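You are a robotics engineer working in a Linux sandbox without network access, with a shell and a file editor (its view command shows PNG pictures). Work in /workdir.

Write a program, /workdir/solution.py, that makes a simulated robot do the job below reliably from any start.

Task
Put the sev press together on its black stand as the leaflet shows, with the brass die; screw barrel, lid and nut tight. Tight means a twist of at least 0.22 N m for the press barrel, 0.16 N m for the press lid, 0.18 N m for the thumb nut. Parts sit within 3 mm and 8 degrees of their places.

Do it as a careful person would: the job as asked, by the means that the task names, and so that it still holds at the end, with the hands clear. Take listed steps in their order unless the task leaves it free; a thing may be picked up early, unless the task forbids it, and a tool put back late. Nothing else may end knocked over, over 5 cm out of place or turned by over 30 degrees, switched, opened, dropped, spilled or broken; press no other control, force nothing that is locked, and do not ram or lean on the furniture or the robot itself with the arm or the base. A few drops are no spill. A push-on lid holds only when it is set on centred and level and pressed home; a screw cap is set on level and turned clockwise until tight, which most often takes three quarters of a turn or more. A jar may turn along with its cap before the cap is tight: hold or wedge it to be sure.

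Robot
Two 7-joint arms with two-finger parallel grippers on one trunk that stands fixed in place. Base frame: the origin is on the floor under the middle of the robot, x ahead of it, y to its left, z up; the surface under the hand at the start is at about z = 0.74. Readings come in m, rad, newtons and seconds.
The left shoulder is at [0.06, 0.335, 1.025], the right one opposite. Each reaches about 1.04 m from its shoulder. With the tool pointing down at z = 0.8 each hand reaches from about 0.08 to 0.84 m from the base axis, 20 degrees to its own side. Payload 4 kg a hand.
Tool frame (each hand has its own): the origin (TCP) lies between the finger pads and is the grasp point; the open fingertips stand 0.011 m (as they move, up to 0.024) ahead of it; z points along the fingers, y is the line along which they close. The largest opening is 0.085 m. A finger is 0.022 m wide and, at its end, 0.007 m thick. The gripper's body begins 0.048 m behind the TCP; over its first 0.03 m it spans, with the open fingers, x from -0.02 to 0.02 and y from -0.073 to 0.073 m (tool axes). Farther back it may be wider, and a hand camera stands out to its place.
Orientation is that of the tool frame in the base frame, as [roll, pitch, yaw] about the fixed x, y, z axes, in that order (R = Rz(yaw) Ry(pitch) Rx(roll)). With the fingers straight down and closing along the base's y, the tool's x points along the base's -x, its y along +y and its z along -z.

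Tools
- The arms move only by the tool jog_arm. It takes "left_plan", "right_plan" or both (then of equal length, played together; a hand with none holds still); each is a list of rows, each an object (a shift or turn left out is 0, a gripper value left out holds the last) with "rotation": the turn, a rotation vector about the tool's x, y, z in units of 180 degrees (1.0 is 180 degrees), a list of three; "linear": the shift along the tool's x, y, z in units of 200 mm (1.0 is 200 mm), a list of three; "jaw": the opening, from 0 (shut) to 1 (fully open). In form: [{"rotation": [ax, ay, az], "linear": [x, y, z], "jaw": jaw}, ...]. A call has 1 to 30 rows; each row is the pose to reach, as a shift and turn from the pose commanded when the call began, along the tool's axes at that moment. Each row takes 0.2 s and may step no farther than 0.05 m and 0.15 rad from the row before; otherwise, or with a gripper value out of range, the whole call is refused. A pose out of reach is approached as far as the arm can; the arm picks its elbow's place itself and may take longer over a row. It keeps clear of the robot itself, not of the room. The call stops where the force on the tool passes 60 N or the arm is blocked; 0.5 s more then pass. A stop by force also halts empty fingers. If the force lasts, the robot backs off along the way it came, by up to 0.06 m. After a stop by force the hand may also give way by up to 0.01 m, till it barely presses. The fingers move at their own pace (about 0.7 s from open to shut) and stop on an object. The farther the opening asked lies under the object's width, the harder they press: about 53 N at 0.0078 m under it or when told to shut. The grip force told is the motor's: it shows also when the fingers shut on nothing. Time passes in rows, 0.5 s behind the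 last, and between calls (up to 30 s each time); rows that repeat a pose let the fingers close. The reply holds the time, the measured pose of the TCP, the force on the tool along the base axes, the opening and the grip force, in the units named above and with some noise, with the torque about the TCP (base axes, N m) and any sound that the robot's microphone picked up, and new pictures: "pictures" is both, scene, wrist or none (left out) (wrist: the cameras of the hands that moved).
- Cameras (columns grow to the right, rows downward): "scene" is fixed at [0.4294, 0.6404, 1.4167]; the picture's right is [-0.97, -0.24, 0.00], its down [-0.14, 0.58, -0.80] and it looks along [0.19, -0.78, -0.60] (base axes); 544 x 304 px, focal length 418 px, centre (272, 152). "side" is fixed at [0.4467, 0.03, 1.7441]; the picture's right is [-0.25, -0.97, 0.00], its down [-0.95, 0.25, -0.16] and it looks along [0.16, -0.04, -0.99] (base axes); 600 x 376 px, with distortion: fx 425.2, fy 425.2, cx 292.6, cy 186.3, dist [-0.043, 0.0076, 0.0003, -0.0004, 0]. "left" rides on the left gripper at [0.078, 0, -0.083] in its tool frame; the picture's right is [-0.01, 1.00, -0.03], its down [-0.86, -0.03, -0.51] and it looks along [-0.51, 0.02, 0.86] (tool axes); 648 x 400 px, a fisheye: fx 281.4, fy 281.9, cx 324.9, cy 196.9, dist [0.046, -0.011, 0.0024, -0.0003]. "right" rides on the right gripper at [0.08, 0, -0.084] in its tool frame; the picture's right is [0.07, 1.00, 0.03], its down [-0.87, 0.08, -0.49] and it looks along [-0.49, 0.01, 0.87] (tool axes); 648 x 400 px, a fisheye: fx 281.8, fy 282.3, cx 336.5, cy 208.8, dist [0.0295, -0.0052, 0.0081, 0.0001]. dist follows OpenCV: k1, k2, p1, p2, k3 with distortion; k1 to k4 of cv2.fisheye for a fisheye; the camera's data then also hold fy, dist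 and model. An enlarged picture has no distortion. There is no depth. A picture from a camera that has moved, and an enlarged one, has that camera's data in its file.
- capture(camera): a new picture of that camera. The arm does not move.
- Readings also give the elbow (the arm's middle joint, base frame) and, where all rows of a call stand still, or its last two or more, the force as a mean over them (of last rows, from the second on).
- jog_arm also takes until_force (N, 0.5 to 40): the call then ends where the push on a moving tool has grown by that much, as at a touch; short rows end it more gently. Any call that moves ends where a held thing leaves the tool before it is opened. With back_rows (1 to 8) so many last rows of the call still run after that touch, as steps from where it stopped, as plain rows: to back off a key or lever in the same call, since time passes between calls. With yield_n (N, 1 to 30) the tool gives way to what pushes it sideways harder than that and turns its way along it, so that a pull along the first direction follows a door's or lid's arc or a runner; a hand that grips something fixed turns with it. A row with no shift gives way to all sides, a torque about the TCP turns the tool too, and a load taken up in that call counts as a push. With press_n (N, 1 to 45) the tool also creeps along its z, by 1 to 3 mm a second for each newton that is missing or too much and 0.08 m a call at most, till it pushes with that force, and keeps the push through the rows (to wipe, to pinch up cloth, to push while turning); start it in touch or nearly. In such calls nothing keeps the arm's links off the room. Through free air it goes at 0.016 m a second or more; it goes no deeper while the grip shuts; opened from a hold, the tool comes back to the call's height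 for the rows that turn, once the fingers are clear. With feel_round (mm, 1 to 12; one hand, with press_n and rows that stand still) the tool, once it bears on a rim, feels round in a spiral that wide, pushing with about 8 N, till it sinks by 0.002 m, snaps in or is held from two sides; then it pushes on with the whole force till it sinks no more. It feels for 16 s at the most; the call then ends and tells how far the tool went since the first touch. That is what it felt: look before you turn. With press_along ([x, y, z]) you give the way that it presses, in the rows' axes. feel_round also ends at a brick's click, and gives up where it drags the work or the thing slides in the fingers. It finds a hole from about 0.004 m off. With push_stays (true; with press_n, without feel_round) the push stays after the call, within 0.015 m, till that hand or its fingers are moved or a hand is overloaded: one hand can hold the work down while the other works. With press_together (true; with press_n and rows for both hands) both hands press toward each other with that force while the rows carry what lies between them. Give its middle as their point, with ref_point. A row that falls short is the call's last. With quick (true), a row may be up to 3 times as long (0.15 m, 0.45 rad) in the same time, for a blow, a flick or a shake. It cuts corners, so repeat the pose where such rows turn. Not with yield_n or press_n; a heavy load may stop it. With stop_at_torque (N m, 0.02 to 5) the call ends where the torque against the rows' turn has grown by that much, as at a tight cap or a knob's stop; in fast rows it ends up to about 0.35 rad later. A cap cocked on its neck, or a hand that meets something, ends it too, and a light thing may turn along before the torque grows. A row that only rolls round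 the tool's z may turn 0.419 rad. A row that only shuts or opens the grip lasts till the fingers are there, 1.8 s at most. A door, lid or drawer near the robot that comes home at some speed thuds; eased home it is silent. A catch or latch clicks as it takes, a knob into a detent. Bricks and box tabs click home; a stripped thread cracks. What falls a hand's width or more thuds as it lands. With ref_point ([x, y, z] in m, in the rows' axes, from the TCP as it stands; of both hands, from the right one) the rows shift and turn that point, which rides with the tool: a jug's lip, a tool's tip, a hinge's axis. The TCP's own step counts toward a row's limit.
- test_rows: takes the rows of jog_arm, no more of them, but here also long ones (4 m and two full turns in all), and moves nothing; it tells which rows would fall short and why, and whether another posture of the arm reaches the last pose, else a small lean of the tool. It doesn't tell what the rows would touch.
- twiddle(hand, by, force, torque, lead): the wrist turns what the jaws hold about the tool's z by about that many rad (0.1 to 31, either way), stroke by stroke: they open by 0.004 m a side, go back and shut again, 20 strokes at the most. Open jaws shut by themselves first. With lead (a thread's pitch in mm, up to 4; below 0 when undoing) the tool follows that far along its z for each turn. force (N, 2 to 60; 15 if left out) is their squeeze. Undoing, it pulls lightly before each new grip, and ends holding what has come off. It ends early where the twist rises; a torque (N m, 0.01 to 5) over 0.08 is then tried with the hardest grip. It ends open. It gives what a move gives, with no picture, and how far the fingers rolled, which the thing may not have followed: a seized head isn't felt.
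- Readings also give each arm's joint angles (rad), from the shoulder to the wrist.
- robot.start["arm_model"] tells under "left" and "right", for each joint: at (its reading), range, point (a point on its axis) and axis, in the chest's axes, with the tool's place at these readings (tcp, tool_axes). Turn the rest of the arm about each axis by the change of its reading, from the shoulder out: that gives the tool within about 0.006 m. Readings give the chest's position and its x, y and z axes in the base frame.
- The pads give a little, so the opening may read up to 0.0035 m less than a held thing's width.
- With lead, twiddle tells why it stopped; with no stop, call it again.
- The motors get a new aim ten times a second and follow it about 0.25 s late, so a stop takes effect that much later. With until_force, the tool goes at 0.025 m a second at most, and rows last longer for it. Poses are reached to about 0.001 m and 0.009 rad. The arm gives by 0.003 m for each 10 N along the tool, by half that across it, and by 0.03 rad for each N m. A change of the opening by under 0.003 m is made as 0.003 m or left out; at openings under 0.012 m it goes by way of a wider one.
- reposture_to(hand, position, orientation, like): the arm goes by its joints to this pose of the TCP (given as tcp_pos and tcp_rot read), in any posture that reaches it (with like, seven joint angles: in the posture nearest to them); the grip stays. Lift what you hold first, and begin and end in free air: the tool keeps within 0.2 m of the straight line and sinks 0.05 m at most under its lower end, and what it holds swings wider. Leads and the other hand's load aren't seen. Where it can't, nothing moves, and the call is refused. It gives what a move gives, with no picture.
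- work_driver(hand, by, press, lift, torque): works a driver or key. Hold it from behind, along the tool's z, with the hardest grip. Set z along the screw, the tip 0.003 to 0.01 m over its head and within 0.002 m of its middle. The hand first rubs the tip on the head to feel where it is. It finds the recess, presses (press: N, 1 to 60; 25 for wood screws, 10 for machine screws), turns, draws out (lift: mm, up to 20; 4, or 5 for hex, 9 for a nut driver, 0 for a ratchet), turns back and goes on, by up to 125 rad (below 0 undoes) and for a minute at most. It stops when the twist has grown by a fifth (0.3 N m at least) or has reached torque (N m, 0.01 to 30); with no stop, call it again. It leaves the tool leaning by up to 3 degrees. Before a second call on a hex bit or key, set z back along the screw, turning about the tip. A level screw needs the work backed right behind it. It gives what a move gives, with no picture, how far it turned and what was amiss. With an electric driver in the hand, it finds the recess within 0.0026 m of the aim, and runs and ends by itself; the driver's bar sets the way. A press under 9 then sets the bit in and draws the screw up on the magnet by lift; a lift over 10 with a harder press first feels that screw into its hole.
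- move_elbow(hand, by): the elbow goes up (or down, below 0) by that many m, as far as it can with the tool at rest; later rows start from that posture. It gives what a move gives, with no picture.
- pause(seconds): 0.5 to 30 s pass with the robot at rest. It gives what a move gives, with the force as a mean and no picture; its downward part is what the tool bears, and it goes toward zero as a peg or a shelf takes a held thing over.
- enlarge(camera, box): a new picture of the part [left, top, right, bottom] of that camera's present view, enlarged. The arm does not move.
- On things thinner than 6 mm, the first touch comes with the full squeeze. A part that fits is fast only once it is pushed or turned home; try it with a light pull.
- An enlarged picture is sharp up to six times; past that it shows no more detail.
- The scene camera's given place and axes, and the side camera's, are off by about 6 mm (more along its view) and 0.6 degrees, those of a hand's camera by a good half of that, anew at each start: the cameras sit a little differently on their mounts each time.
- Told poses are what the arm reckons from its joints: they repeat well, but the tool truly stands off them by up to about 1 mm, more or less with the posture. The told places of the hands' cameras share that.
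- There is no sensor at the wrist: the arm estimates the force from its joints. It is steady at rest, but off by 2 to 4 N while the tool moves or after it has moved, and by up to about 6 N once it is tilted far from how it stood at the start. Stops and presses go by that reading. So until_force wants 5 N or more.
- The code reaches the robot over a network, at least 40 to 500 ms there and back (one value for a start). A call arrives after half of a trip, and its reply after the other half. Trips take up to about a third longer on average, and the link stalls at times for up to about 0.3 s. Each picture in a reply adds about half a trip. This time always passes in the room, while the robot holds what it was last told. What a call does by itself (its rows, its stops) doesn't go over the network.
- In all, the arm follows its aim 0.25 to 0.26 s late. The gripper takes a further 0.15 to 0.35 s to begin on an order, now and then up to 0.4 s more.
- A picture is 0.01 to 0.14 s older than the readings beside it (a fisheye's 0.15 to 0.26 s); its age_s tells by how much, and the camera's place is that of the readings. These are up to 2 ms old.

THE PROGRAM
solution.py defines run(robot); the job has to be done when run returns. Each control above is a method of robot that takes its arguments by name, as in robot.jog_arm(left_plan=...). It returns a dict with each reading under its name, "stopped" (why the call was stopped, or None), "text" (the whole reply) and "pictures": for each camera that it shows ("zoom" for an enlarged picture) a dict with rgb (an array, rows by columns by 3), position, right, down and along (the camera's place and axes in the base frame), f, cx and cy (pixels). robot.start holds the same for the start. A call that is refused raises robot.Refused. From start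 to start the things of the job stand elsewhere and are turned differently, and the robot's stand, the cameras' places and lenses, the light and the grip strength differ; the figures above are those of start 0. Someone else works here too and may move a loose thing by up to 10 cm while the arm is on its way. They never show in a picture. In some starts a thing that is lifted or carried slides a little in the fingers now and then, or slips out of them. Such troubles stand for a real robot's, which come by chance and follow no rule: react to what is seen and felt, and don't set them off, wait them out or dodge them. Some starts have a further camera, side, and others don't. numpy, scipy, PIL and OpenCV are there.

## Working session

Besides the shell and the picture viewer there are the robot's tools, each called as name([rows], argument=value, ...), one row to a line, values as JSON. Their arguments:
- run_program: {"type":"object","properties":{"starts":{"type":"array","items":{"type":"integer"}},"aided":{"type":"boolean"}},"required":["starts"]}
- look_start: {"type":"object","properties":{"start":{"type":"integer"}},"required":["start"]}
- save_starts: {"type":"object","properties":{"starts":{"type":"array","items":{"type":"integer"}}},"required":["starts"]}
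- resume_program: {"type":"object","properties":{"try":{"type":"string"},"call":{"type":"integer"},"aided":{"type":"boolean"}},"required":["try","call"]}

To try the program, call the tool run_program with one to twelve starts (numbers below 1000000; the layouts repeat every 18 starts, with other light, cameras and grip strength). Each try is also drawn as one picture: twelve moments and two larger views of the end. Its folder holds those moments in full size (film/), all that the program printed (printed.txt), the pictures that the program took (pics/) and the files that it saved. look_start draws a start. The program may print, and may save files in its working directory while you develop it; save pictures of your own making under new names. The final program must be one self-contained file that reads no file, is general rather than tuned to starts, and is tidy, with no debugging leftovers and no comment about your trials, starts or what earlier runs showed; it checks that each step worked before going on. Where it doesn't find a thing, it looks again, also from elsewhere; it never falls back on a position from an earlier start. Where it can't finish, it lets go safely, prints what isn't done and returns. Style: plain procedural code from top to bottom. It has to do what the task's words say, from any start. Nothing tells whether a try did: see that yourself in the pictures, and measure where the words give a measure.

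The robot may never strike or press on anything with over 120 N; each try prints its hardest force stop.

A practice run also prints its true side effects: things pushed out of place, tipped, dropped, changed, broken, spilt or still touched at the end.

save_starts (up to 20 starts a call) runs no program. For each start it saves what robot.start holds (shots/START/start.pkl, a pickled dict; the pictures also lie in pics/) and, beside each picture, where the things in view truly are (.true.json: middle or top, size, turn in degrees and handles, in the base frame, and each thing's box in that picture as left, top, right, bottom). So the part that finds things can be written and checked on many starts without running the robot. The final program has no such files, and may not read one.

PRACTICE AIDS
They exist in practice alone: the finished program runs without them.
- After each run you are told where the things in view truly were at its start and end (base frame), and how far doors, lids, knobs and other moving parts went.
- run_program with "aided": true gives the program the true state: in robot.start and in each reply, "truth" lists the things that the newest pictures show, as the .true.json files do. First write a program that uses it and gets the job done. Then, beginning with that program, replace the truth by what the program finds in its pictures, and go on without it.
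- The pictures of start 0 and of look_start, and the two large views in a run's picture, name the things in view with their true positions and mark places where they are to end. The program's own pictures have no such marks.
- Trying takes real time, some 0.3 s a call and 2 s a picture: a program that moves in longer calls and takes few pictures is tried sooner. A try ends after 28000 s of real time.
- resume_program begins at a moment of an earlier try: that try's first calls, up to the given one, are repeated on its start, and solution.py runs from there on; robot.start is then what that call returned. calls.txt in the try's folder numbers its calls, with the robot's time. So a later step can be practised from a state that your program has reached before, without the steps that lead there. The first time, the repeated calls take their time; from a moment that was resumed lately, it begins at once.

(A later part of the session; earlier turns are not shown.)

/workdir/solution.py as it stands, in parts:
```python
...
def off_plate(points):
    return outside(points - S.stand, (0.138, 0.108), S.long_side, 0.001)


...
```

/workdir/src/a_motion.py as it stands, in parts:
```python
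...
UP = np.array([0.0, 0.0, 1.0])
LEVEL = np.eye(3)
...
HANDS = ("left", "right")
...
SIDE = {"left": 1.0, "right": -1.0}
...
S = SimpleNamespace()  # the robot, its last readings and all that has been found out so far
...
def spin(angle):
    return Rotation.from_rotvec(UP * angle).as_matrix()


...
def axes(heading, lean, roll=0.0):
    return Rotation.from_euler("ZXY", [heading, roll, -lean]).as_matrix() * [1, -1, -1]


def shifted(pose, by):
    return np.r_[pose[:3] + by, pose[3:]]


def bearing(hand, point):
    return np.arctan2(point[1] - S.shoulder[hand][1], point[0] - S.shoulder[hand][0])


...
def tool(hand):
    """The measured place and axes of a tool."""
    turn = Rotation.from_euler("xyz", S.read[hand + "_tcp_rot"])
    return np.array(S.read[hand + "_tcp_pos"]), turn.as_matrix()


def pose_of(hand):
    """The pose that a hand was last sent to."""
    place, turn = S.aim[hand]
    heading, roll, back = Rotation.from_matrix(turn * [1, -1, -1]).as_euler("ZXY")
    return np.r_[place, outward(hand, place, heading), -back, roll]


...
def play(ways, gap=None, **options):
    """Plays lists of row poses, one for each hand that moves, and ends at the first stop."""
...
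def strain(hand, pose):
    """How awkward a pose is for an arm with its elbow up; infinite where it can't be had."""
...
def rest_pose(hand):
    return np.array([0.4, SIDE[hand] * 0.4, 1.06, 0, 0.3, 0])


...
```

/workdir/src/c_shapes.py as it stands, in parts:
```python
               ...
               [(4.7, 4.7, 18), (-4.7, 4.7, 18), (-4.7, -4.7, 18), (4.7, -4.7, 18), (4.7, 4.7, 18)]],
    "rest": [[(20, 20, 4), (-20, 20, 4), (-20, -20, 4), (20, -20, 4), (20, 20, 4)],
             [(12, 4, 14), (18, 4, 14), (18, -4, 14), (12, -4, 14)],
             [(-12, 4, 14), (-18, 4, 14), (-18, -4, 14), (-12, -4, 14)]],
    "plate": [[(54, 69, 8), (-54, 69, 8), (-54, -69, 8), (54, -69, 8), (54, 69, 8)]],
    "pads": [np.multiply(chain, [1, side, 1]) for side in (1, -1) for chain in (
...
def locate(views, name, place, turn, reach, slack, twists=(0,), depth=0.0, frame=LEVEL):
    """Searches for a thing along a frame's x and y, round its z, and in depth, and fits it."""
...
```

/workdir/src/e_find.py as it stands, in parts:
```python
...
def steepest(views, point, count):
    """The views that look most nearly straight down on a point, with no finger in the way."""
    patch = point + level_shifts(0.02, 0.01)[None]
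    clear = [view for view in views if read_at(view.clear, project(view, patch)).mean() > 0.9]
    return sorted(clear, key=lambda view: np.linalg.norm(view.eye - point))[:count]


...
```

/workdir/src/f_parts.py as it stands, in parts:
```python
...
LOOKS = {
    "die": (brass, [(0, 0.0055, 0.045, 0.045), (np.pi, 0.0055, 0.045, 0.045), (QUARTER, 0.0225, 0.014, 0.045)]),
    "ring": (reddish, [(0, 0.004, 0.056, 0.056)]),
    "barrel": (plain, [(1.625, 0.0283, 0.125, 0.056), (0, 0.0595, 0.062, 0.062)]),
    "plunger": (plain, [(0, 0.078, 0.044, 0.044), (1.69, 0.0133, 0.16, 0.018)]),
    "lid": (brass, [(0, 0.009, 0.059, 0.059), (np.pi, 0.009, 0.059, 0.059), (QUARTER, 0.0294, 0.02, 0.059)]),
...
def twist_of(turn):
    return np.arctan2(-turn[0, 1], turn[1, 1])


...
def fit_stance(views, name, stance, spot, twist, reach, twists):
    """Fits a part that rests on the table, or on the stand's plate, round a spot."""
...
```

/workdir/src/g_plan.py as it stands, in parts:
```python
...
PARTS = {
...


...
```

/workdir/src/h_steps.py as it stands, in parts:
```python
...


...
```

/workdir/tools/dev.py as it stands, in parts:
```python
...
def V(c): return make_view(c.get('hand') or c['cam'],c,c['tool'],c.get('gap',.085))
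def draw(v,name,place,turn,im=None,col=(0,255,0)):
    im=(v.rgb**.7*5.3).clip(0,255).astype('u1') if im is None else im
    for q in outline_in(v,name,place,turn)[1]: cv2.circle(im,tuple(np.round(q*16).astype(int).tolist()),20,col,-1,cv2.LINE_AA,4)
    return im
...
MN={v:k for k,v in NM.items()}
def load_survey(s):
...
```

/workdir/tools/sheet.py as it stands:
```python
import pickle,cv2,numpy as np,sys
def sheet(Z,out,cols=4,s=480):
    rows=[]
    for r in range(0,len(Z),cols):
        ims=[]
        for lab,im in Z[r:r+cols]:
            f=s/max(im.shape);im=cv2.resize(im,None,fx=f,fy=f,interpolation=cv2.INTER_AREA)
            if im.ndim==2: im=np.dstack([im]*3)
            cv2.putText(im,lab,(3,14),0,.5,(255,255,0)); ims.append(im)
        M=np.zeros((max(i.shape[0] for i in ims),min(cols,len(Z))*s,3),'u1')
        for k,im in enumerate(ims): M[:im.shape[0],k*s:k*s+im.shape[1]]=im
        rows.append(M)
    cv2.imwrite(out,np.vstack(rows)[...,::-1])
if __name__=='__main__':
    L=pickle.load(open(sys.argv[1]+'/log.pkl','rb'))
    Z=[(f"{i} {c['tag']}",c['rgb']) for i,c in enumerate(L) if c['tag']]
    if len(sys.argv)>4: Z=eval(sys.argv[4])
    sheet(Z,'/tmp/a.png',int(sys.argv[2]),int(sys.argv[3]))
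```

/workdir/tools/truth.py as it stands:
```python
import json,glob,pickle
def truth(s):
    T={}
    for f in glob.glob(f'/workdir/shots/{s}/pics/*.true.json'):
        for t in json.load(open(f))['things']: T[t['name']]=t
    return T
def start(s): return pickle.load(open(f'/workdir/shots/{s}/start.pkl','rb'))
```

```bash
def park(hand):
    """Takes a hand out of the way, and untwists its arm if need be."""
    if np.linalg.norm(pose_of(hand) - rest_pose(hand)) > 0.01:
        if S.axis:
            play({hand: route(hand, pose_of(hand), rest_pose(hand), riding(hand, gap_of(hand)))})
        joints = S.read[hand + "_joint angles"]
        if not S.axis or max(abs(joints[k]) for k in (2, 4, 6)) > 1 or joints[5] < 0:
            straighten(hand)
'''
open('src/d_room.py','w').write(s)
E
cat > src/g_plan.py <<'E'


# ---------------------------------------------------------------- choosing grips

def kind_of(width, squeeze, corner, entry, rest, home, pitch, lean, sure, guide):
    sizes = dict(width=width, squeeze=squeeze, corner=corner, entry=entry, rest=rest, home=home, pitch=pitch)
    return SimpleNamespace(**{key: value / 1000 for key, value in sizes.items()}, lean=lean, sure=sure, guide=guide)


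# In the leaflet's order. In mm: the width in the grip, the squeeze, the height of the pads' lowest
# corner over the part's foot; the foot's height over the table where the part meets the press, where
# it comes to rest and where it is home; the thread's pitch. Then the best lean, the score of a fit
# that can be trusted, and the thing by which the part is aimed.
PARTS = {
    "die": kind_of(45, 3.5, 4.5, 82, 79, 79, 0, 0.3, 0.55, "neck"),
    "ring": kind_of(53.4, 1.8, 2, 90, 82, 82, 0, 0.3, 0.55, "die"),
    "barrel": kind_of(51, 8, 80, 90, 78, 71, 3, 0.45, 0.3, None),
    "plunger": kind_of(12, 7, 106, 190, 90, 90, 0, 0.55, 0.45, "barrel"),
    "lid": kind_of(59, 6, 3, 246, 185, 178, 3, 0.55, 0.55, "stud"),
    "buffer": kind_of(25.6, 1.8, 2.5, 246, 196, 196, 0, 0.45, 0.42, "stud"),
    "handle": kind_of(22, 6, 2.5, 246, 215, 215, 0, 0.6, 0.55, "stud"),
    "washer": kind_of(24, 4, -5, 246, 233, 233, 0, 0.45, 0.65, "stud"),
    "nut": kind_of(28, 6, 3, 246, 242.5, 235, 1.25, 0.5, 0.48, "stud"),
}
OFF_BEARING = np.arange(-2.4, 2.41, 0.2)
HOVER = 0.03


def open_gap(name):
    return PARTS[name].width + (0.018 if name in ("barrel", "plunger") else 0.01)


def stands(part):
    return part.turn[2, 2] > 0.7


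def pads_on(point, floor, width, heading, lean, roll=0.0):
    """The pose with the pads on a point, or as far above it as keeps them over a floor."""
    turn = axes(heading, lean, roll)
    lowest = point[2] - abs(turn[2]) @ [0.011, width / 2 + 0.016, 0.012]
    return np.r_[point - turn[:, 2] * (tip(width) - 0.012) + UP * max(floor - lowest, 0), heading, lean, roll]


def grasp_pose(part, *angles):
    kind = PARTS[part.name]
    if stands(part):
        point = part.place + part.turn[:, 2] * kind.corner
        return pads_on(point, max(point[2], S.table + 0.0003), kind.width, *angles)
    point = part.place + part.turn[:, 2] * max(kind.corner, height_of(part.name) / 2)
    return pads_on(point, middle_of(part)[2] - part.stance[1] + 0.002, kind.width, *angles)


def hold_of(part, place, turn):
    """How a part lies in a hand: its middle in the tool's frame, and the lean at which it stands upright."""
    axis = turn.T @ part.turn[:, 2]
    if abs(axis[1]) > 0.7:
        axis = turn[2]
    return SimpleNamespace(name=part.name, middle=turn.T @ (middle_of(part) - place), lean=np.arctan2(axis[0], -axis[2]))


def load_at(hold, place, turn):
    """The foot and axes of a held part."""
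    own = turn @ axes(-QUARTER, hold.lean).T
    return place + turn @ hold.middle - own[:, 2] * height_of(hold.name) / 2, own


def load_points(hold):
    foot, own = load_at(hold, np.zeros(3), LEVEL)
    return foot + body_points(hold.name) @ own.T


def pose_with(hold, middle, *angles):
    """The pose that brings a held part's middle to a place."""
    return np.r_[middle - axes(*angles) @ hold.middle, angles]


def upright_at(hold, foot, heading):
    return pose_with(hold, foot + UP * height_of(hold.name) / 2, heading, hold.lean, 0)


def crowding(room):
    return np.inf if room < 0.002 else 5000 * max(0.02 - room, 0) ** 2


def table_cost(hand, pose, points):
    """How poor a pose close to the table is."""
    cost = strain(hand, shifted(pose, UP * HOVER))
    if cost == np.inf or placed(pose, points[points[:, 2] < -0.012])[:, 2].min() < S.table + 0.006:
        return np.inf
    return cost + crowding(clearance(pose, points)) + abs(pose[1] - S.shoulder[hand][1])


def grasps(part):
    """All ways to take a part from where it lies, as (cost, hand, pose)."""
    points, twist, found = hand_points(open_gap(part.name)), twist_of(part.turn), []
    for hand in HANDS:
        headings, rolls = bearing(hand, part.place) + OFF_BEARING, [0]
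        if part.name == "handle":
            headings = [twist - QUARTER, twist + QUARTER]
        elif abs(part.turn[2, 2]) < 0.7:
            headings, rolls = [twist, twist + np.pi], [0, -0.25, 0.25, -0.5, 0.5] if part.name == "barrel" else [0]
        elif on_rest(part):
            headings = headings[abs(np.sin(headings - twist)) < 0.45]
        for heading in headings:
            for lean in np.arange(-0.75, 1.06, 0.15):
                for roll in rolls:
                    pose = grasp_pose(part, outward(hand, part.place, heading), lean, roll)
                    cost = table_cost(hand, pose, points) + 2 * abs(roll)
                    if part.name == "washer":
                        cost += 2 * np.sin(heading - twist) ** 2 if on_rest(part) else 20 * abs(lean)
                    found += [(cost, hand, pose)] * int(cost < np.inf)
    return sorted(found, key=lambda grasp: grasp[0])


def ends_on_press(hand, hold):
    """Poses with a held part over the press, as (cost, pose)."""
    kind, points = PARTS[hold.name], hand_points(open_gap(hold.name))
    if not (abs(hold.lean) < 1.7 if hold.name == "barrel" else -0.01 < hold.lean < 0.8):
        return []
    ends = []
    for heading in bearing(hand, S.stand) + OFF_BEARING:
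        high, low = (upright_at(hold, S.axis[hand] + UP * height, heading) for height in (kind.entry + HOVER, kind.rest))
        cost = max(strain(hand, high), strain(hand, low)) + 1.5 * abs(abs(hold.lean) - kind.lean)
        if cost < np.inf:
            ends.append((cost + crowding(clearance(low, points[points[:, 2] < -0.07])), high))
    return ends


def ends_on_table(hand, hold, stance):
    """Poses with a held part on a free spot of the table, a step nearer to its usual stance."""
    stances = LOOKS[hold.name][1]
    tilt, height = stances[-1 if stance[0] == np.pi or hold.name == "washer" else 0][:2]
    angles = [(hold.lean + tilt, 0), (hold.lean - tilt, 0)]
    if hold.name == "handle" and stance[0]:
        angles, height = [(hold.lean, 1), (hold.lean, -1)], 0.03
    handy = np.linalg.norm(GRID[..., :2] - [S.stand[0] - 0.2, SIDE[hand] * 0.12], axis=2)
    spot = GRID.reshape(-1, 3)[np.argmax(np.minimum(S.room[..., 0], 0.12) - 0.25 * handy - (S.heights > 0))]
    points = hand_points(open_gap(hold.name))
    poses = [pose_with(hold, spot + UP * (S.table + height), heading, *angle)
             for heading in bearing(hand, spot) + OFF_BEARING[::2] for angle in angles]
    return [(table_cost(hand, pose, points) + (hold.name == "barrel") * abs(np.cos(pose[3])), pose) for pose in poses]


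def plan(part, onto_press):
    """The best way to take a part and bring it onto the press or to a free spot: hand, grasp and end pose."""
    map_room(S.built, part)
    options, best_end = [], {}
    for cost, hand, pose in grasps(part):
        hold = hold_of(part, pose[:3], axes(*pose[3:]))
        key = hand, round(hold.lean, 1)
        if key not in best_end:
            ends = ends_on_press(hand, hold) if onto_press else ends_on_table(hand, hold, part.stance)
            best_end[key] = min(ends, key=lambda end: end[0], default=(np.inf, None))
        if best_end[key][0] < np.inf:
            options.append((cost + best_end[key][0], hand, pose, hold, best_end[key][1]))
    for cost, hand, pose, hold, end in sorted(options, key=lambda option: option[0])[:12]:
        points = hand_points(open_gap(part.name))
        there = route(hand, pose_of(hand), pose, points)
        onward = route(hand, pose, end, np.vstack([points, load_points(hold)]))
        room = min(clearance(passed, points) for passed in there + onward)
        note("plan", part.name, onto_press, hand, cost, pose, end, room)
        if room >= 0.002:
            park(OTHER[hand])
            if can_follow(hand, there) and can_follow(hand, there + onward):
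                return hand, pose, end
    return None
E
cat > src/h_steps.py <<'E'


# ---------------------------------------------------------------- taking parts and setting them down

def settle(hand, pose, point=np.zeros(3)):
    """Goes to a pose nearby, and corrects it till a point that rides with the tool is in its place."""
    wanted = placed(pose, point)
    for _ in range(4):
        if move(hand, pose, pose, step=0.02)["stopped"]:
            raise Trouble(f"the {hand} arm was stopped: {S.read['stopped']}")
        place, turn = tool(hand)
        miss = wanted - place - turn @ point
        if np.linalg.norm(miss) < 0.0004:
            break
        pose = shifted(pose, np.clip(miss, -0.003, 0.003))
    note("settle", _, miss * 1000)


def lower(hand, by, step=0.002):
    """Goes straight down, no farther than the first touch."""
    return move(hand, shifted(pose_of(hand), -UP * by), step=step, until_force=7)["stopped"]


def reach_for(hand, part, pose):
    """Brings the open fingers round a part, after a last look from just above it. Returns the part as seen then."""
    name = part.name
    travel(hand, shifted(pose, UP * HOVER), open_gap(name))
    view = close_view(hand, middle_of(part), max(part.stance[2:]) / 2 + 0.014)
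    seen = locate([view], name, part.place, part.turn, 0.005, [0.003, 0.003, 0.0003, 0.002, 0.002, 0.02])
    seen.stance = part.stance
    note("last look", name, seen.score, (seen.place - part.place) * 1000)
    if seen.score < 0.7 * PARTS[name].sure:
        raise Trouble(f"the {name} is no longer where it was")
    twist = wrap(twist_of(seen.turn) - twist_of(part.turn))
    settle(hand, shifted(grasp_pose(seen, pose[3] + twist, *pose[4:]), UP * 0.02))
    if lower(hand, 0.02, 0.004):
        left = tool(hand)[0][2] - pose[2]
        move(hand, shifted(pose_of(hand), UP * 0.0007))
        if left > 0.003:
            raise Trouble(f"the fingers met something on their way to the {name}")
    return seen


def take(hand, part, pose):
    kind = PARTS[part.name]
    part = reach_for(hand, part, pose)
    gap = grip(hand, kind.width - kind.squeeze)
    note("grip", part.name, gap, S.read[hand + "_grip_force"])
    if not -0.0045 < gap - kind.width < 0.003:
        raise Trouble(f"the fingers did not close on the {part.name}")
    S.holds[hand] = hold_of(part, *tool(hand))
    S.holds[hand].middle[1] = 0


def look_at_load(hand):
    """Finds anew how a part lies in the fingers."""
    hold, (place, turn) = S.holds[hand], tool(hand)
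    name = hold.name
    view = close_view(hand, place + turn @ hold.middle, {"barrel": 0.09, "handle": 0.075}.get(name, PARTS[name].width / 2 + 0.02))
    slack, frame = [0.002, 0.002, 0.0007, 0.002, 0.002, 0.015], turn[:, [2, 0, 1]]
    part = locate([view], name, *load_at(hold, place, turn), 0.003, slack, frame=frame)
    slid = locate([view], name, *load_at(hold, place, turn), 0.014, slack, np.linspace(-0.4, 0.4, 21), frame=frame)
    note("load", name, part.score, slid.score, gap_of(hand))
    if slid.score > part.score + 0.06:
        part = slid
    if part.score < 0.65 * PARTS[name].sure:
        raise Trouble(f"the {name} does not show in the fingers")
    S.holds[hand] = hold_of(part, place, turn)
    note("  change", (S.holds[hand].middle - hold.middle) * 1000, S.holds[hand].lean - hold.lean, "mid", middle_of(part))
    return S.holds[hand]


def release(hand, name):
    """Opens the fingers and lifts them off a part."""
    grip(hand, open_gap(name))
    S.holds.pop(hand, None)
    move(hand, within_reach(hand, shifted(pose_of(hand), UP * HOVER)), step=0.015)


def set_down(hand, end):
    name = S.holds[hand].name
    travel(hand, shifted(end, UP * 0.02))
    lower(hand, 0.022)
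    release(hand, name)
    move(hand, within_reach(hand, shifted(pose_of(hand), UP * 0.15)))


def foot_height(hand):
    return load_at(S.holds[hand], *tool(hand))[0][2] - S.axis[hand][2]


def downward(hand):
    return (-S.aim[hand][1][2]).tolist()


def swung(pose, centre, angle):
    """A pose turned about the upright line through a centre."""
    return np.r_[centre + spin(angle) @ (pose[:3] - centre), pose[3] + angle, pose[4:]]


def aim_point(hand, name):
    """The point of the table under the neck, die, barrel or stud that is to take a part."""
    guide, axis = PARTS[name].guide, S.axis[hand]
    if not guide:
        return axis
    foot = axis + UP * (NECK if guide == "neck" else PARTS.get(guide, PARTS["plunger"]).home)
    view = close_view(hand, foot + UP * height_of(guide), 0.02 if guide == "stud" else 0.036)
    fit = locate([view], guide, foot, LEVEL, 0.004, [0.002, 0.002, 0.0002, 0.001, 0.001, 0.001])
    note("aim", guide, fit.score, (fit.place - foot) * 1000)
    return np.r_[fit.place[:2], axis[2]] if fit.score > 0.35 else axis


def turn_onto_square(hand, centre):
    """Turns the handle under a light push till it sinks over the plunger's square."""
    for _ in range(8):
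        if foot_height(hand) < PARTS["handle"].home + 0.011:
            break
        way = [swung(pose_of(hand), centre, -SIDE[hand] * 0.05 * k) for k in range(1, 6)]
        play({hand: way}, press_n=6, press_along=downward(hand))
        note("square", foot_height(hand), S.read["stopped"])


def slide_on(hand, heading):
    """Brings the held part over the press and lets it down till it rests there."""
    name = S.holds[hand].name
    kind = PARTS[name]
    end = kind.rest - min(kind.corner - 0.001, 0)
    for _ in range(3):
        aside = spin(heading) @ [-0.042, SIDE[hand] * 0.026, 0] * bool(kind.guide)
        above = UP * (kind.entry + HOVER)
        travel(hand, within_reach(hand, upright_at(S.holds[hand], S.axis[hand] + above + aside, heading)))
        centre = aim_point(hand, name)
        pose = upright_at(S.holds[hand], centre + above, heading)
        move(hand, pose, pose, step=0.03)
        hold = look_at_load(hand)
        settle(hand, upright_at(hold, centre + UP * (kind.entry + 0.005), heading), load_at(hold, np.zeros(3), LEVEL)[0])
        for _ in range(4):
            stopped = lower(hand, foot_height(hand) - end + (0.002 if kind.squeeze > 0.005 else 0))
            note("down", name, foot_height(hand), stopped, S.read[hand + "_ft_force"])
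            if foot_height(hand) < end + 0.0022:
                return
            if name == "handle" and foot_height(hand) < kind.entry - 0.008:
                turn_onto_square(hand, centre)
            else:
                play({hand: [pose_of(hand)] * 2}, press_n=8, feel_round=3, press_along=downward(hand))
                note("felt", foot_height(hand), S.read["stopped"])
        move(hand, shifted(pose_of(hand), UP * (kind.entry + HOVER - foot_height(hand))), step=0.01)
    raise Trouble(f"the {name} would not go on")


def on_press(hand, name):
    """Looks for a part on the press. Returns it with its height, or None."""
    kind, axis = PARTS[name], S.axis[hand]
    top = axis + UP * (kind.rest + height_of(name))
    radius = {"handle": 0.075, "barrel": 0.055}.get(name, max(kind.width / 2 + 0.012, 0.03))
    views = look_closely(hand, top, radius, max(kind.entry + axis[2] - top[2], 0) + 0.17)
    shape = "stud" if name == "plunger" else name
    twists = np.arange(0, np.pi, 0.03) if name == "handle" else [0]
    askew = 0.002 if name == "plunger" else 0.05
    fits = [locate(views, shape, axis + UP * height, LEVEL, 0.005, [0.003, 0.003, 0.003, askew, askew, 0.03], twists)
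            for height in np.r_[np.arange(kind.home, kind.rest + 0.009, 0.003), kind.entry]]
    part = max(fits, key=lambda fit: fit.score)
    part.name, part.height = name, part.place[2] - axis[2]
    part.stance = next(stance for stance in LOOKS[name][1][::-1] if stance[0] == 0)
    note("on press", name, part.score, (part.place - axis) * 1000, np.arccos(part.turn[2, 2]), twist_of(part.turn))
    return part if part.score > 0.8 * kind.sure else None


def seated(hand, part, height):
    off_axis = np.hypot(*(part.place - S.axis[hand])[:2])
    return part.height < height + 0.0025 and off_axis < 0.003 and part.turn[2, 2] > np.cos(0.1)


# ---------------------------------------------------------------- screwing

def steady_handle(hand):
    """Grips the handle by its end and turns it along the stand."""
    axis = S.axis[hand] + UP * (PARTS["handle"].home + 0.009)
    now, wanted = (min((line, line + np.pi), key=lambda way: SIDE[hand] * np.sin(way)) for line in (S.handle, S.long_side))
    pose = pads_on(axis - toward(now) * 0.047, 0, 0.022, outward(hand, axis, now), 1.1)
    travel(hand, shifted(pose, UP * HOVER - toward(now) * 0.01), 0.04)
    settle(hand, pose)
    if not 0.0175 < grip(hand, 0.016) < 0.026:
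        raise Trouble("the fingers did not close on the handle")
    play({hand: [swung(pose_of(hand), axis, angle) for angle in np.linspace(0, wrap(wanted - now), 16)]})
    S.handle = wanted


def best_stroke(hand, part):
    """The headings between which the hand swings, and its lean."""
    points, other = hand_points(open_gap(part.name)), OTHER[hand]
    other_hand = cKDTree(placed(pose_of(other), hand_points(gap_of(other))))
    headings, strokes = bearing(hand, part.place) + OFF_BEARING, []
    for lean in (0.35, 0.5, 0.65):
        poses = [grasp_pose(part, heading, lean) for heading in headings]
        costs = [strain(hand, pose) + crowding(clearance(pose, points[points[:, 2] < -0.07]))
                 + crowding(other_hand.query(placed(pose, points[points[:, 2] < -0.02]))[0].min() - 0.015) for pose in poses]
        strokes += [(max(costs[k:k + span + 1]) - 0.25 * span + abs(lean - 0.5), headings[k + span], headings[k], lean)
                    for span in range(3, 11) for k in range(len(headings) - span)]
    note("stroke", np.array(min(strokes)))
    if min(strokes)[0] == np.inf:
        raise Trouble(f"there is no room to turn the {part.name}")
    return min(strokes)[1:]


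def twist_on(hand, centre):
    """The torque on a hand about the upright line through a centre."""
    return (S.read[hand + "_torque"] + np.cross(tool(hand)[0] - centre, S.read[hand + "_ft_force"]))[2]


def screw(hand, part):
    """Turns a part clockwise, stroke by stroke, till it is tight."""
    kind = PARTS[part.name]
    first, last, lean = best_stroke(hand, part)
    left = max(part.height - kind.home, 0)
    part = reach_for(hand, part, grasp_pose(part, (first + last) / 2, lean))
    lead, turned = kind.pitch / (2 * np.pi), 0.0

    def pose_at(heading, angle):
        return shifted(grasp_pose(part, heading, lean), -UP * min(angle * lead, left + 0.001))

    while turned < left / lead + 5 * np.pi:
        play({hand: [pose_at(heading, turned) for heading in np.linspace(pose_of(hand)[3], first, 16)[1:]]})
        if abs(grip(hand, kind.width - 0.009) - kind.width) > 0.0045:
            raise Trouble(f"the fingers did not close on the {part.name}")
        slack = twist_on(hand, part.place)
        way = [pose_at(first - angle, turned + angle) for angle in np.linspace(0, first - last, 16)[1:]]
        stopped = play({hand: way}, stop_at_torque=0.35)["stopped"]
        note("stroke", turned + first - pose_of(hand)[3], stopped, slack, twist_on(hand, part.place), S.read[hand + "_ft_force"], gap_of(hand))
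        twists = []
        while stopped and len(twists) < 10 and pose_of(hand)[3] > last - 0.15:
            move(hand, swung(pose_of(hand), part.place, -0.025))
            twists.append(twist_on(hand, part.place) - slack)
            if len(twists) > 1 and min(twists[-2:]) > 0.45:
                note("tight", np.array(twists))
                release(hand, part.name)
                return
        note("twists", np.array(twists))
        turned += first - pose_of(hand)[3]
        grip(hand, kind.width + 0.011)
    raise Trouble(f"the {part.name} did not come tight")
E
cat > src/i_job.py <<'E'


# ---------------------------------------------------------------- the job

def measure_up(shift):
    """Finds the stand, and with its neck how each camera really sits. Tells whether that worked."""
    found = find_stand(survey(shift))
    if not found:
        return False
    neck, S.long_side = found
    pad_views = {hand: close_view(hand, tool(hand)[0], 0.062) for hand in HANDS}
    fits = {}
    for hand in HANDS:
        move(OTHER[hand], shifted(pose_of(OTHER[hand]), UP * 0.04), rest_pose(OTHER[hand]))
        views = []
        for swing, lean, distance, ahead in ((-1.5, 0.3, 0.26, 0), (-0.7, 0.7, 0.26, -0.03), (0, 0.5, 0.33, 0),
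                                             (0, 0.1, 0.25, 0), (0.7, 0.7, 0.26, -0.03), (1.5, 0.3, 0.26, 0)):
            heading = bearing(hand, neck) + swing
            pose = viewpoint(hand, neck + UP * distance + toward(heading) * ahead, heading, lean)
            move(hand, pose, pose)
            views.append(close_view(hand, neck, 0.042))
        fits[hand] = fit_mount(pad_views[hand], views, neck)
        if not fits[hand]:
            return False
        note("mount", hand, fits[hand][0] * 1000, fits[hand][1])
    move(hand, shifted(pose_of(hand), UP * 0.04), rest_pose(hand))
    S.mount = {hand: fit[0] for hand, fit in fits.items()}
    S.axis = {hand: fit[1] - UP * NECK for hand, fit in fits.items()}
    S.stand = np.mean(list(S.axis.values()), 0)
    S.table = S.stand[2]
    return True


def shift_aside(part):
    """Moves a part to a free spot, and turns it toward its usual stance."""
    way = plan(part, False)
    if not way:
        raise Trouble(f"there is no way to take the {part.name}")
    hand, grasp, end = way
    take(hand, part, grasp)
    set_down(hand, end)


def take_stock():
    """Tells the press's nut from others like it, and frees parts that the growing press would hem in."""
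    views = look_round(SURVEY_SHIFTS[0])
    found = {name: [part for part in candidates(views, name, LOOKS[name][1][0]) if part.merit > 0.8 * kind.sure]
             for name, kind in PARTS.items()}
    kit = np.mean([S.stand] + [parts[0].place for name, parts in found.items() if parts and name != "nut"], 0)
    found["nut"] = sorted((nut for nut in found["nut"] if nut.merit > 0.7 * found["nut"][0].merit),
                          key=lambda nut: np.linalg.norm(nut.place - kit))
    S.foreign = [nut.place for nut in found["nut"][1:]]
    note("stock", {name: [round(part.merit, 2) for part in parts] for name, parts in found.items()}, S.foreign)
    hemmed = []
    for name in ("lid", "buffer", "handle", "nut"):
        for part in found[name][:1]:
            map_room(list(PARTS)[:list(PARTS).index(name)], part)
            if off_plate(part.place) < 0.06 and not grasps(part):
                hemmed.append(name)
    return hemmed


def let_go():
    """Sets down whatever the hands still hold, and takes them out of the way."""
    for hand in sorted(HANDS, key=lambda hand: -tool(hand)[0][2]):
        hold = S.holds.get(hand)
        if hold and (S.read[hand + "_grip_force"] > 5 or PARTS[hold.name].squeeze < 0.002):
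            cost, end = min(ends_on_table(hand, hold, LOOKS[hold.name][1][0]), key=lambda end: end[0])
            if cost < np.inf:
                with suppress(Trouble):
                    set_down(hand, end)
        if gap_of(hand) < FULL_GAP - 0.005:
            grip(hand, gap_of(hand) + 0.012)
        S.holds.pop(hand, None)
        park(hand)


def set_on(name):
    """Fetches a part and sets it on the press. Returns the hand, and the part as it sits there."""
    part = find(name)
    way = plan(part, True) if stands(part) or name == "barrel" else None
    if not way:
        shift_aside(part)
        raise Trouble(f"the {name} had to be laid down anew")
    hand, grasp, end = way
    for _ in range(4):
        take(hand, part, grasp)
        slide_on(hand, end[3])
        if name == "handle":
            S.handle = pose_of(hand)[3]
        release(hand, name)
        map_room(S.built + [name], S.taken)
        part = on_press(hand, name)
        if not part:
            raise Trouble(f"the {name} did not stay on the press")
        if name == "handle":
            S.handle = twist_of(part.turn) + QUARTER
        if seated(hand, part, PARTS[name].rest):
            return hand, part
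        heading = end[3] + (wrap(2 * (S.handle - end[3])) / 2 if name == "handle" else 0)
        grasp = grasp_pose(part, heading, PARTS[name].lean)
    raise Lost(f"the {name} does not sit in its place")


def tighten(hand, part):
    name, helper = part.name, OTHER[hand]
    for _ in range(3):
        try:
            if name == "nut":
                park(hand)
                steady_handle(helper)
            screw(hand, part)
            tight = True
        except Trouble as trouble:
            print(trouble)
            tight = False
        if name == "nut" or not tight:
            let_go()
        part = on_press(hand, name)
        if not part:
            raise Trouble(f"the {name} came off the press")
        if tight and seated(hand, part, PARTS[name].home):
            return
    raise Lost(f"the {name} could not be screwed tight")


def fit_part(name):
    for _ in range(8):
        try:
            hand, part = set_on(name)
            if PARTS[name].pitch:
                tighten(hand, part)
            S.built.append(name)
            return
        except (Trouble, S.robot.Refused) as trouble:
            print(f"{trouble}; trying again")
            note("TROUBLE", trouble)
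            let_go()
    raise Lost(f"the {name} could not be fitted")


def run(robot):
    begin(robot)
    try:
        if not any(measure_up(shift) for shift in SURVEY_SHIFTS):
            raise Lost("the stand is nowhere to be seen")
        for name in take_stock():
            try:
                shift_aside(find(name))
            except Trouble:
                let_go()
        for name in PARTS:
            fit_part(name)
        print("The press is together, with barrel, lid and nut tight.")
    except (Lost, Trouble, robot.Refused) as reason:
        print(f"Not done: {', '.join(name for name in PARTS if name not in S.built)} ({reason}).")
    let_go()
E
sed -i 's/    hand, grasp, end = way\n    for _/X/' src/i_job.py
python - <<'E'
s=open('/workdir/src/i_job.py').read()
s=s.replace('''    part = find(name)
    way = plan(part, True)''','''    part = lying = find(name)
    way = plan(part, True)''').replace('S.taken','lying')
open('/workdir/src/i_job.py','w').write(s)
s=open('/workdir/src/a_motion.py').read()
s=s.replace('from types import','from contextlib import suppress\nfrom types import')
open('/workdir/src/a_motion.py','w').write(s)
E
cat > exp/log.py <<'E'


import pickle,time,traceback,os
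_T0=time.time(); _N=[0,0]; _TRUTH={}
_NM={'fine sev die':'die','sealing ring':'ring','press barrel':'barrel','press plunger':'plunger','press lid':'lid','rubber buffer':'buffer','press handle':'handle','steel washer':'washer','thumb nut':'nut'}
def _f(x):
    if isinstance(x,np.ndarray): return '['+' '.join('%.4g'%round(float(v),4 if abs(x).max()<1.2 else 2) for v in x.ravel())+']'
    if isinstance(x,(float,np.floating)): return '%.4g'%round(float(x),4)
    return str(x)
def note(*a):
    with open('log.txt','a') as f: f.write('c%d v%d t%d '%(_N[0],_N[1]-1,S.read['t'])+' '.join(map(_f,a))+'\n')
_call,_make_view,_run,_fit_part=call,make_view,run,fit_part
def call(name,**k):
    r=_call(name,**k); _N[0]+=1
    if 'truth' in r:
        _TRUTH.clear(); _TRUTH.update({_NM[t['name']]:t for t in r['truth'] or [] if t['name'] in _NM})
    if name in('jog_arm','reposture_to'):
        extra=[l[:160] for l in r['text'].split('\n') if l and not l.startswith(('left_','right_','chest','t:','left joints','right joints'))]
        if extra and not (len(extra)==1 and 'grew' in extra[0]): note('   >>',extra)
    return r
def make_view(hand,picture,held_at,gap):
    c=dict(picture); c['rgb']=cv2.imencode('.png',np.asarray(picture['rgb']),[cv2.IMWRITE_PNG_COMPRESSION,1])[1]
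    c.update(hand=hand,tool=held_at,gap=gap,mount=S.mount[hand],call=_N[0],tag=[f.name for f in traceback.extract_stack()[-6:-1]],truth=dict(_TRUTH),built=list(S.built),hold=S.holds.get(hand),axis=dict(S.axis))
    os.makedirs('v',exist_ok=True)
    with open('views.pkl','ab') as f: pickle.dump(c,f)
    _N[1]+=1
    n=list(PARTS)[min(len(S.built),8)]
    if n in _TRUTH and 'survey' not in c['tag'] and S.axis: note('   true',n,_TRUTH[n]['centre'],_TRUTH[n]['tilt'],_TRUTH[n]['yaw'])
    return _make_view(hand,picture,held_at,gap)
def fit_part(name):
    note('=====',name,'real',round(time.time()-_T0),'cpu',round(time.process_time()))
    with open('state.pkl','ab') as f: pickle.dump((name,_N[0],{k:v for k,v in vars(S).items() if k in('shoulder','aim','mount','axis','built','foreign','handle','table','stand','long_side')}),f)
    _fit_part(name)
def run(robot):
    try: _run(robot)
    except Exception: print(traceback.format_exc()[-900:]); note('CRASH',traceback.format_exc())
    note('end real',round(time.time()-_T0),'cpu',round(time.process_time()))
E
sed -i "/os.makedirs('v'/d" exp/log.py
cat src/[a-y]_*.py exp/log.py > solution.py; python -m pyflakes solution.py 2>&1 | head; python -c "import solution"; wc -l solution.py; df -h . | tail -1; du -sh runs; cat runs/019_start14/calls.txt | head -12
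```

```text
python3.13: No module named pyflakes
1460 solution.py
/dev/vda        252G  2.8G   79G   4% /
1.2G	runs
1 8.0 s reposture_to
2 15.6 s reposture_to
3 18.0 s jog_arm
4 20.4 s jog_arm
5 22.9 s jog_arm
6 25.3 s jog_arm
7 29.5 s jog_arm
8 30.5 s jog_arm
9 30.8 s enlarge
10 32.7 s jog_arm
11 33.0 s enlarge
12 37.4 s jog_arm
```

```bash
cd /workdir && cat > /tmp/t9.py <<'E'
exec(open('tools/dev.py').read())
def can_follow(*a): return True
def park(h): pass
last=[None]
def note(*a): last[0]=a
S.foreign=[]; S.holds={}
for s in map(int,sys.argv[1:]):
    vs=load_survey(s); T=truth(s); S.stand=np.r_[S.stand[:2],S.table]; S.axis={h:S.stand for h in HANDS}
    S.aim={h:(rest_pose(h)[:3],axes(*rest_pose(h)[3:])) for h in HANDS}
    P={}
    for n in PARTS:
        if MN[n] not in T: continue
        C=np.array(T[MN[n]]['centre']); st=LOOKS[n][1][0]
        P[n]=fit_stance(steepest(vs,C,4),n,st,C,0,.004,np.arange(0,6.28,.06))
        if n=='washer': P[n].turn=spin(np.radians(T['washer rest']['yaw']+90))
    out=[]; t0=time.time()
    for i,n in enumerate(PARTS):
        if n not in P: continue
        S.built=list(PARTS)[:i]; S.lying={k:P[k] for k in('barrel','plunger') if k not in S.built and k in P}
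        w=plan(P[n],True); tag=''
        if not w: w=plan(P[n],False); tag='SHIFT '
        out.append(f"{n[:3]} "+(f"{tag}{w[0][0]} c{last[0][4]:.1f} h{w[1][3]:.1f} l{w[1][4]:.2f}"+(f" r{w[1][5]:.2f}>h{w[2][3]:.1f} l{w[2][4]:.2f}" if n=='barrel' else '')+f" {last[0][7]*1e3:.0f}" if w else 'NONE!!'))
    print(s,' | '.join(out),round(time.time()-t0),flush=True)
E
(OMP_NUM_THREADS=1 python /tmp/t9.py 0 1 20 21 22 23 6 7 8 > /tmp/o1 2>&1 & OMP_NUM_THREADS=1 python /tmp/t9.py 9 10 11 12 13 14 15 16 17 > /tmp/o2 2>&1; wait); cat /tmp/o1 /tmp/o2
```

```text
Traceback (most recent call last):
  File "/tmp/t9.py", line 15, in <module>
    if n=='washer': P[n].turn=spin(np.radians(T['washer rest']['yaw']+90))
                                              ~^^^^^^^^^^^^^^^
KeyError: 'washer rest'
9 die r c0.4 h0.6 l0.30 23 | rin l c0.3 h-0.8 l0.30 18 | bar l c2.4 h1.2 l-0.45 r-0.25>h-1.8 l1.17 43 | plu r c0.4 h0.6 l0.45 89 | lid l c1.3 h-0.5 l0.30 8 | buf l c0.5 h-0.7 l0.45 26 | han r c1.1 h-0.6 l0.60 9 | was r c0.7 h0.7 l0.45 22 | nut l c0.4 h-0.3 l0.30 22 3
10 die l c0.0 h0.2 l0.30 21 | rin l c0.2 h-0.2 l0.30 18 | bar r c2.6 h-1.0 l-0.60 r0.50>h-0.5 l1.02 29 | plu r c0.5 h0.7 l0.60 90 | lid r c0.7 h0.7 l0.45 17 | buf l c0.5 h-0.3 l0.45 24 | han r c0.8 h0.8 l0.45 29 | was l c0.2 h0.0 l0.45 20 | nut l c0.7 h-1.2 l0.45 28 3
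Traceback (most recent call last):
  File "/tmp/t9.py", line 15, in <module>
    if n=='washer': P[n].turn=spin(np.radians(T['washer rest']['yaw']+90))
                                              ~^^^^^^^^^^^^^^^
KeyError: 'washer rest'
```

```bash
cd /workdir && cat > /tmp/t10.py <<'E'
exec(open('tools/dev.py').read())
OUT=pickle.load(open('tools/parts.pkl','rb')); Z=[]
cs=[c for c in OUT if c['name']=='washer']
for k in range(0,len(cs),2):
    c=cs[k]; S.mount[c['hand']]=c['mount']; vs=[V(x) for x in cs[k:k+2]]; t=c['truth']
    f=locate(vs,'rest',np.r_[t['centre'][:2],c['table']],LEVEL,.003,[.002,.002,.0003,.001,.001,.05],np.arange(0,np.pi,.03))
    print(f.score,np.degrees(twist_of(f.turn)),t['yaw'],truth(c['s']).get('washer rest'))
    Z+=[('',draw(v,'rest',f.place,f.turn)) for v in vs]
sheet(Z[:4],'/tmp/a.png',4,400)
E
python /tmp/t10.py
```

```text
0.8637367118664152 151.452042310811 -117.0 {'name': 'washer rest', 'centre': [0.464, 0.068, 0.741], 'size': [0.04, 0.04, 0.014], 'yaw': -118.0, 'tilt': 0, 'foot_top_z': [0.734, 0.748], 'box': [228, 135, 262, 171]}
0.78393817271945 33.60665779204081 -56.0 {'name': 'washer rest', 'centre': [0.662, 0.323, 0.746], 'size': [0.04, 0.04, 0.014], 'yaw': -56.0, 'tilt': 0, 'foot_top_z': [0.739, 0.753], 'box': [446, 217, 479, 249]}
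0.7556486438016148 22.512613541920107 -68.0 None
```

View /tmp/a.png

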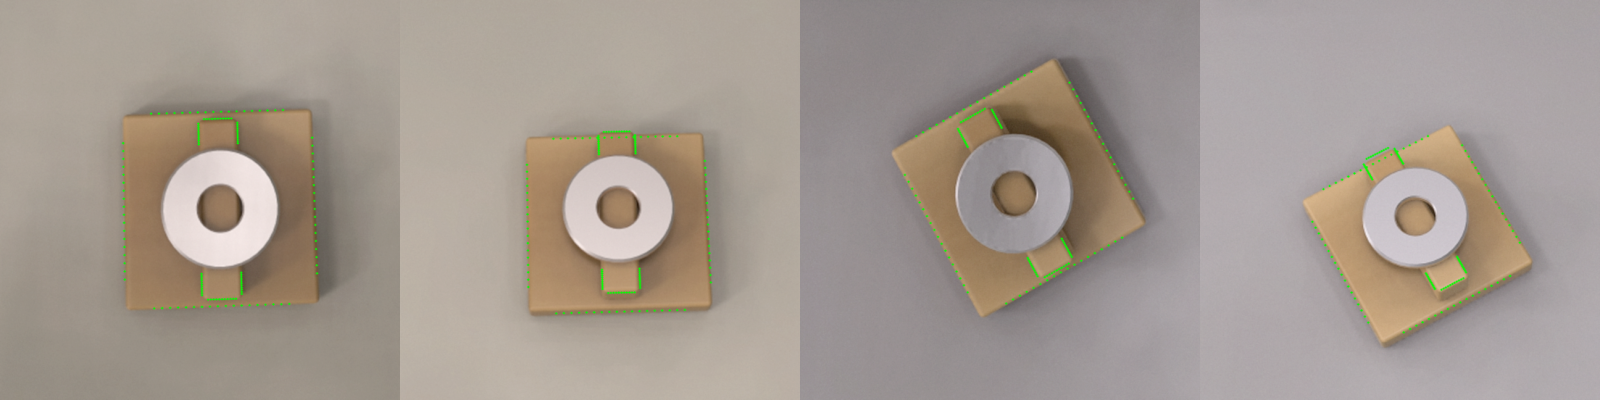

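```bash
cd /workdir && python - <<'E'
s=open('src/c_shapes.py').read()
a=s.index('    "rest": [['); b=s.index('    "plate": [[')
s=s[:a]+'''    "rest": [[(20, 20, 3), (-20, 20, 3), (-20, -20, 3), (20, -20, 3), (20, 20, 3)],
             [(12, 3.8, 14), (17.6, 3.8, 14), (17.6, -3.8, 14), (12, -3.8, 14)],
             [(-12, 3.8, 14), (-17.6, 3.8, 14), (-17.6, -3.8, 14), (-12, -3.8, 14)]],
'''+s[b:]
open('src/c_shapes.py','w').write(s)
E
sed -i "s/T\['washer rest'\]/T['steel washer']/" /tmp/t9.py
(OMP_NUM_THREADS=1 python /tmp/t9.py 0 1 20 21 22 23 6 7  > /tmp/o1 2>&1 & OMP_NUM_THREADS=1 python /tmp/t9.py 8 11 12 13 14 15 16 17 > /tmp/o2 2>&1; wait); cat /tmp/o1 /tmp/o2
```

```text
0 die r c0.4 h1.1 l0.30 20 | rin r c0.1 h-0.0 l0.30 20 | bar l c1.4 h-0.4 l0.45 r0.00>h1.8 l-1.18 47 | plu r c0.4 h0.5 l0.45 34 | lid r c0.6 h-0.1 l0.30 27 | buf l c0.6 h-1.2 l0.45 28 | han r c0.6 h0.4 l0.30 21 | was SHIFT l c3.6 h0.1 l0.90 2 | nut l c0.8 h-0.0 l0.45 12 3
1 die r c0.2 h0.0 l0.30 22 | rin r c0.4 h0.8 l0.30 23 | bar l c1.5 h0.1 l0.45 r0.00>h2.0 l-1.17 16 | plu r c0.4 h0.3 l0.45 59 | lid l c0.6 h0.1 l0.30 26 | buf l c0.5 h-0.6 l0.30 20 | han l c2.1 h-0.2 l0.60 4 | was l c0.9 h0.7 l0.45 23 | nut r c0.8 h0.6 l0.60 12 3
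20 die r c0.2 h0.0 l0.30 24 | rin l c0.1 h-0.2 l0.30 23 | bar SHIFT l c3.1 h-0.1 l0.30 r-0.50>h-1.7 l0.29 4 | plu r c0.3 h0.4 l0.45 89 | lid r c1.1 h1.4 l0.60 13 | buf l c0.7 h-0.9 l0.30 30 | han r c1.1 h1.9 l0.45 14 | was r c0.3 h0.9 l0.45 23 | nut l c0.6 h-0.6 l0.30 26 3
21 die r c0.4 h0.5 l0.15 25 | rin r c0.4 h1.0 l0.30 23 | bar l c1.3 h2.3 l-0.75 r0.00>h0.7 l0.87 26 | plu r c0.3 h0.5 l0.45 96 | lid r c0.8 h1.1 l0.30 22 | buf r c0.2 h0.0 l0.30 30 | han r c0.6 h1.6 l0.60 29 | was l c0.2 h0.6 l0.45 22 | nut r c0.8 h1.5 l0.45 18 3
22 die r c0.5 h1.0 l0.30 20 | rin l c0.6 h-0.4 l0.15 15 | bar r c3.3 h0.7 l0.45 r0.00>h-1.8 l-1.17 2 | plu r c0.6 h1.0 l0.45 92 | lid l c1.2 h-1.4 l0.00 16 | buf r c0.4 h0.5 l0.30 30 | han r c1.7 h-0.7 l0.60 4 | was l c1.1 h0.4 l0.45 16 | nut l c0.3 h-0.6 l0.45 25 3
23 die r c0.3 h0.1 l0.30 32 | rin r c0.4 h0.5 l0.30 13 | bar l c2.4 h2.0 l0.15 r0.00>h-2.9 l-1.40 22 | plu r c0.2 h0.0 l0.45 46 | lid r c0.6 h-0.5 l0.30 25 | buf l c0.5 h-1.3 l0.45 19 | han r c1.4 h-1.0 l0.60 7 | was l c0.5 h0.4 l0.30 20 | nut r c0.6 h1.1 l0.45 24 3
6 die l c0.1 h-0.1 l0.30 33 | rin r c0.4 h1.0 l0.30 35 | bar l c2.9 h0.4 l-0.15 r0.00>h-1.6 l1.47 9 | plu r c0.3 h0.4 l0.60 74 | lid l c0.7 h-0.7 l0.30 26 | buf l c0.6 h-0.7 l0.30 30 | han r c0.7 h0.4 l0.45 28 | was r c1.3 h0.6 l0.45 7 | nut r c0.3 h0.6 l0.45 19 2
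7 die r c0.2 h-0.2 l0.30 22 | rin l c0.5 h-0.6 l0.15 34 | bar l c2.9 h1.9 l0.00 r-0.25>h1.9 l-1.62 21 | plu l c0.5 h-0.8 l0.45 61 | lid l c0.7 h-1.3 l0.45 18 | buf l c0.6 h-1.0 l0.30 22 | han l c0.7 h0.1 l0.30 30 | was r c0.5 h0.4 l0.30 23 | nut r c0.3 h0.6 l0.45 27 3
8 die r c0.1 h0.2 l0.30 21 | rin r c0.3 h-0.7 l0.30 25 | bar l c1.7 h0.6 l0.90 r0.25>h-2.6 l-0.72 20 | plu r c0.4 h-0.4 l0.60 84 | lid l c0.7 h-1.1 l0.45 28 | buf l c0.7 h-1.1 l0.45 30 | han r c1.5 h-1.2 l0.45 12 | was r c0.5 h-0.0 l0.45 23 | nut r c0.9 h1.7 l0.45 17 3
11 die l c0.4 h-1.0 l0.30 31 | rin l c0.4 h-0.7 l0.30 33 | bar l c1.9 h1.8 l0.45 r0.00>h2.0 l-1.17 16 | plu r c0.3 h0.3 l0.60 89 | lid r c0.7 h0.9 l0.45 37 | buf r c0.4 h0.9 l0.45 28 | han r c0.7 h1.4 l0.45 23 | was l c0.2 h-0.3 l0.45 22 | nut l c0.3 h-0.1 l0.45 15 3
12 die l c0.1 h-0.1 l0.30 30 | rin l c0.1 h-0.1 l0.30 19 | bar l c3.5 h-1.7 l0.90 r0.25>h1.2 l-0.71 2 | plu r c0.4 h0.5 l0.45 43 | lid r c0.9 h1.5 l0.45 27 | buf r c0.5 h0.8 l0.45 24 | han r c3.2 h3.0 l0.75 2 | was r c0.8 h0.2 l0.45 23 | nut r c0.4 h-0.0 l0.45 18 3
13 die l c0.1 h0.2 l0.30 19 | rin l c0.9 h-0.5 l0.30 8 | bar l c3.1 h0.2 l-0.30 r-0.50>h1.0 l1.31 15 | plu r c0.3 h0.2 l0.45 54 | lid r c0.7 h1.3 l0.45 18 | buf r c0.7 h1.4 l0.45 30 | han l c2.5 h-1.2 l0.45 2 | was l c0.6 h-0.5 l0.30 23 | nut l c0.8 h-1.3 l0.45 14 2
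14 die l c0.2 h-0.4 l0.30 26 | rin r c0.1 h0.2 l0.30 23 | bar l c2.8 h1.6 l-0.60 r-0.50>h0.6 l1.02 26 | plu r c0.3 h-0.5 l0.45 92 | lid r c0.4 h0.1 l0.30 24 | buf r c0.5 h0.3 l0.30 16 | han r c0.8 h-0.9 l0.60 29 | was r c0.8 h-0.4 l0.45 23 | nut NONE!! 2
15 die r c0.1 h0.2 l0.30 24 | rin l c0.3 h-0.3 l0.30 17 | bar l c2.1 h0.8 l0.60 r0.25>h-2.9 l-1.02 13 | plu r c0.4 h0.4 l0.45 44 | lid l c0.5 h-0.2 l0.30 20 | buf l c0.5 h-1.0 l0.45 27 | han r c1.9 h2.2 l0.60 6 | was r c0.2 h0.2 l0.45 20 | nut l c1.7 h-1.0 l0.45 4 3
16 die r c0.4 h1.1 l0.30 21 | rin l c0.5 h-0.7 l0.15 22 | bar l c1.5 h-0.9 l0.60 r0.00>h2.0 l-1.03 20 | plu r c0.5 h0.9 l0.60 27 | lid r c1.3 h-0.6 l0.30 11 | buf r c0.0 h0.1 l0.45 30 | han NONE!! | was r c1.2 h0.3 l0.30 10 | nut r c0.4 h0.6 l0.45 19 2
17 die r c0.5 h1.4 l0.30 20 | rin l c0.3 h-0.3 l0.15 40 | bar l c1.3 h-1.1 l0.75 r0.00>h-2.7 l-0.87 20 | plu l c0.6 h-0.8 l0.45 81 | lid l c0.4 h-0.6 l0.45 18 | buf r c0.6 h1.3 l0.45 22 | han l c2.4 h-0.1 l0.15 3 | was r c0.8 h0.3 l0.45 16 | nut l c0.6 h-0.6 l0.30 30 3
```

```bash
cd /workdir && python - <<'E'
s=open('src/g_plan.py').read()
s=s.replace('''        if cost < np.inf:
            ends.append(''','''        if hold.name == "handle":
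            cost += strain(hand, swung(low, S.axis[hand], -SIDE[hand] * 1.8))
        if cost < np.inf:
            ends.append(''')
open('src/g_plan.py','w').write(s)
s=open('src/h_steps.py').read()
a=s.index('def swung'); b=s.index('def aim_point'); sw=s[a:b]; s=s[:a]+s[b:]
s=s.replace('''def slide_on(hand, heading):''','''def turn_along_stand(hand):
    """Turns the held handle as nearly along the stand as the arm allows."""
    pose, centre = pose_of(hand), load_at(S.holds[hand], *tool(hand))[0]
    angles = [angle for angle in np.arange(-2, 2, 0.03) if strain(hand, swung(shifted(pose, UP * HOVER), centre, angle)) < 1.2]
    angle = min(angles, key=lambda angle: abs(np.sin(pose[3] + angle - S.long_side)) + 0.03 * abs(angle), default=0)
    play({hand: [swung(pose, centre, part) for part in np.linspace(0, angle, 20)]})


def slide_on(hand, heading):''')
open('src/h_steps.py','w').write(s)
s=open('src/a_motion.py').read()
s=s.replace('def bearing(',sw+'def bearing(')
open('src/a_motion.py','w').write(s)
s=open('src/i_job.py').read()
s=s.replace('''        if name == "handle":
            S.handle = pose_of(hand)[3]
''','''        if name == "handle":
            turn_along_stand(hand)
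            S.handle = pose_of(hand)[3]
''')
s=s.replace("if off_plate(part.place) < 0.06 and not grasps(part):","if off_plate(part.place) < 0.1 and not any(cost < 1.8 and -0.01 < pose[4] < 0.8 for cost, _, pose in grasps(part)):")
open('src/i_job.py','w').write(s)
E
cat > mk.sh <<'E'
#!/bin/bash
cd /workdir; cat src/[a-y]_*.py "$@" > solution.py; python -c "import solution" && rm -rf __pycache__
E
chmod +x mk.sh; ./mk.sh exp/log.py
```

```text
(no output)
```

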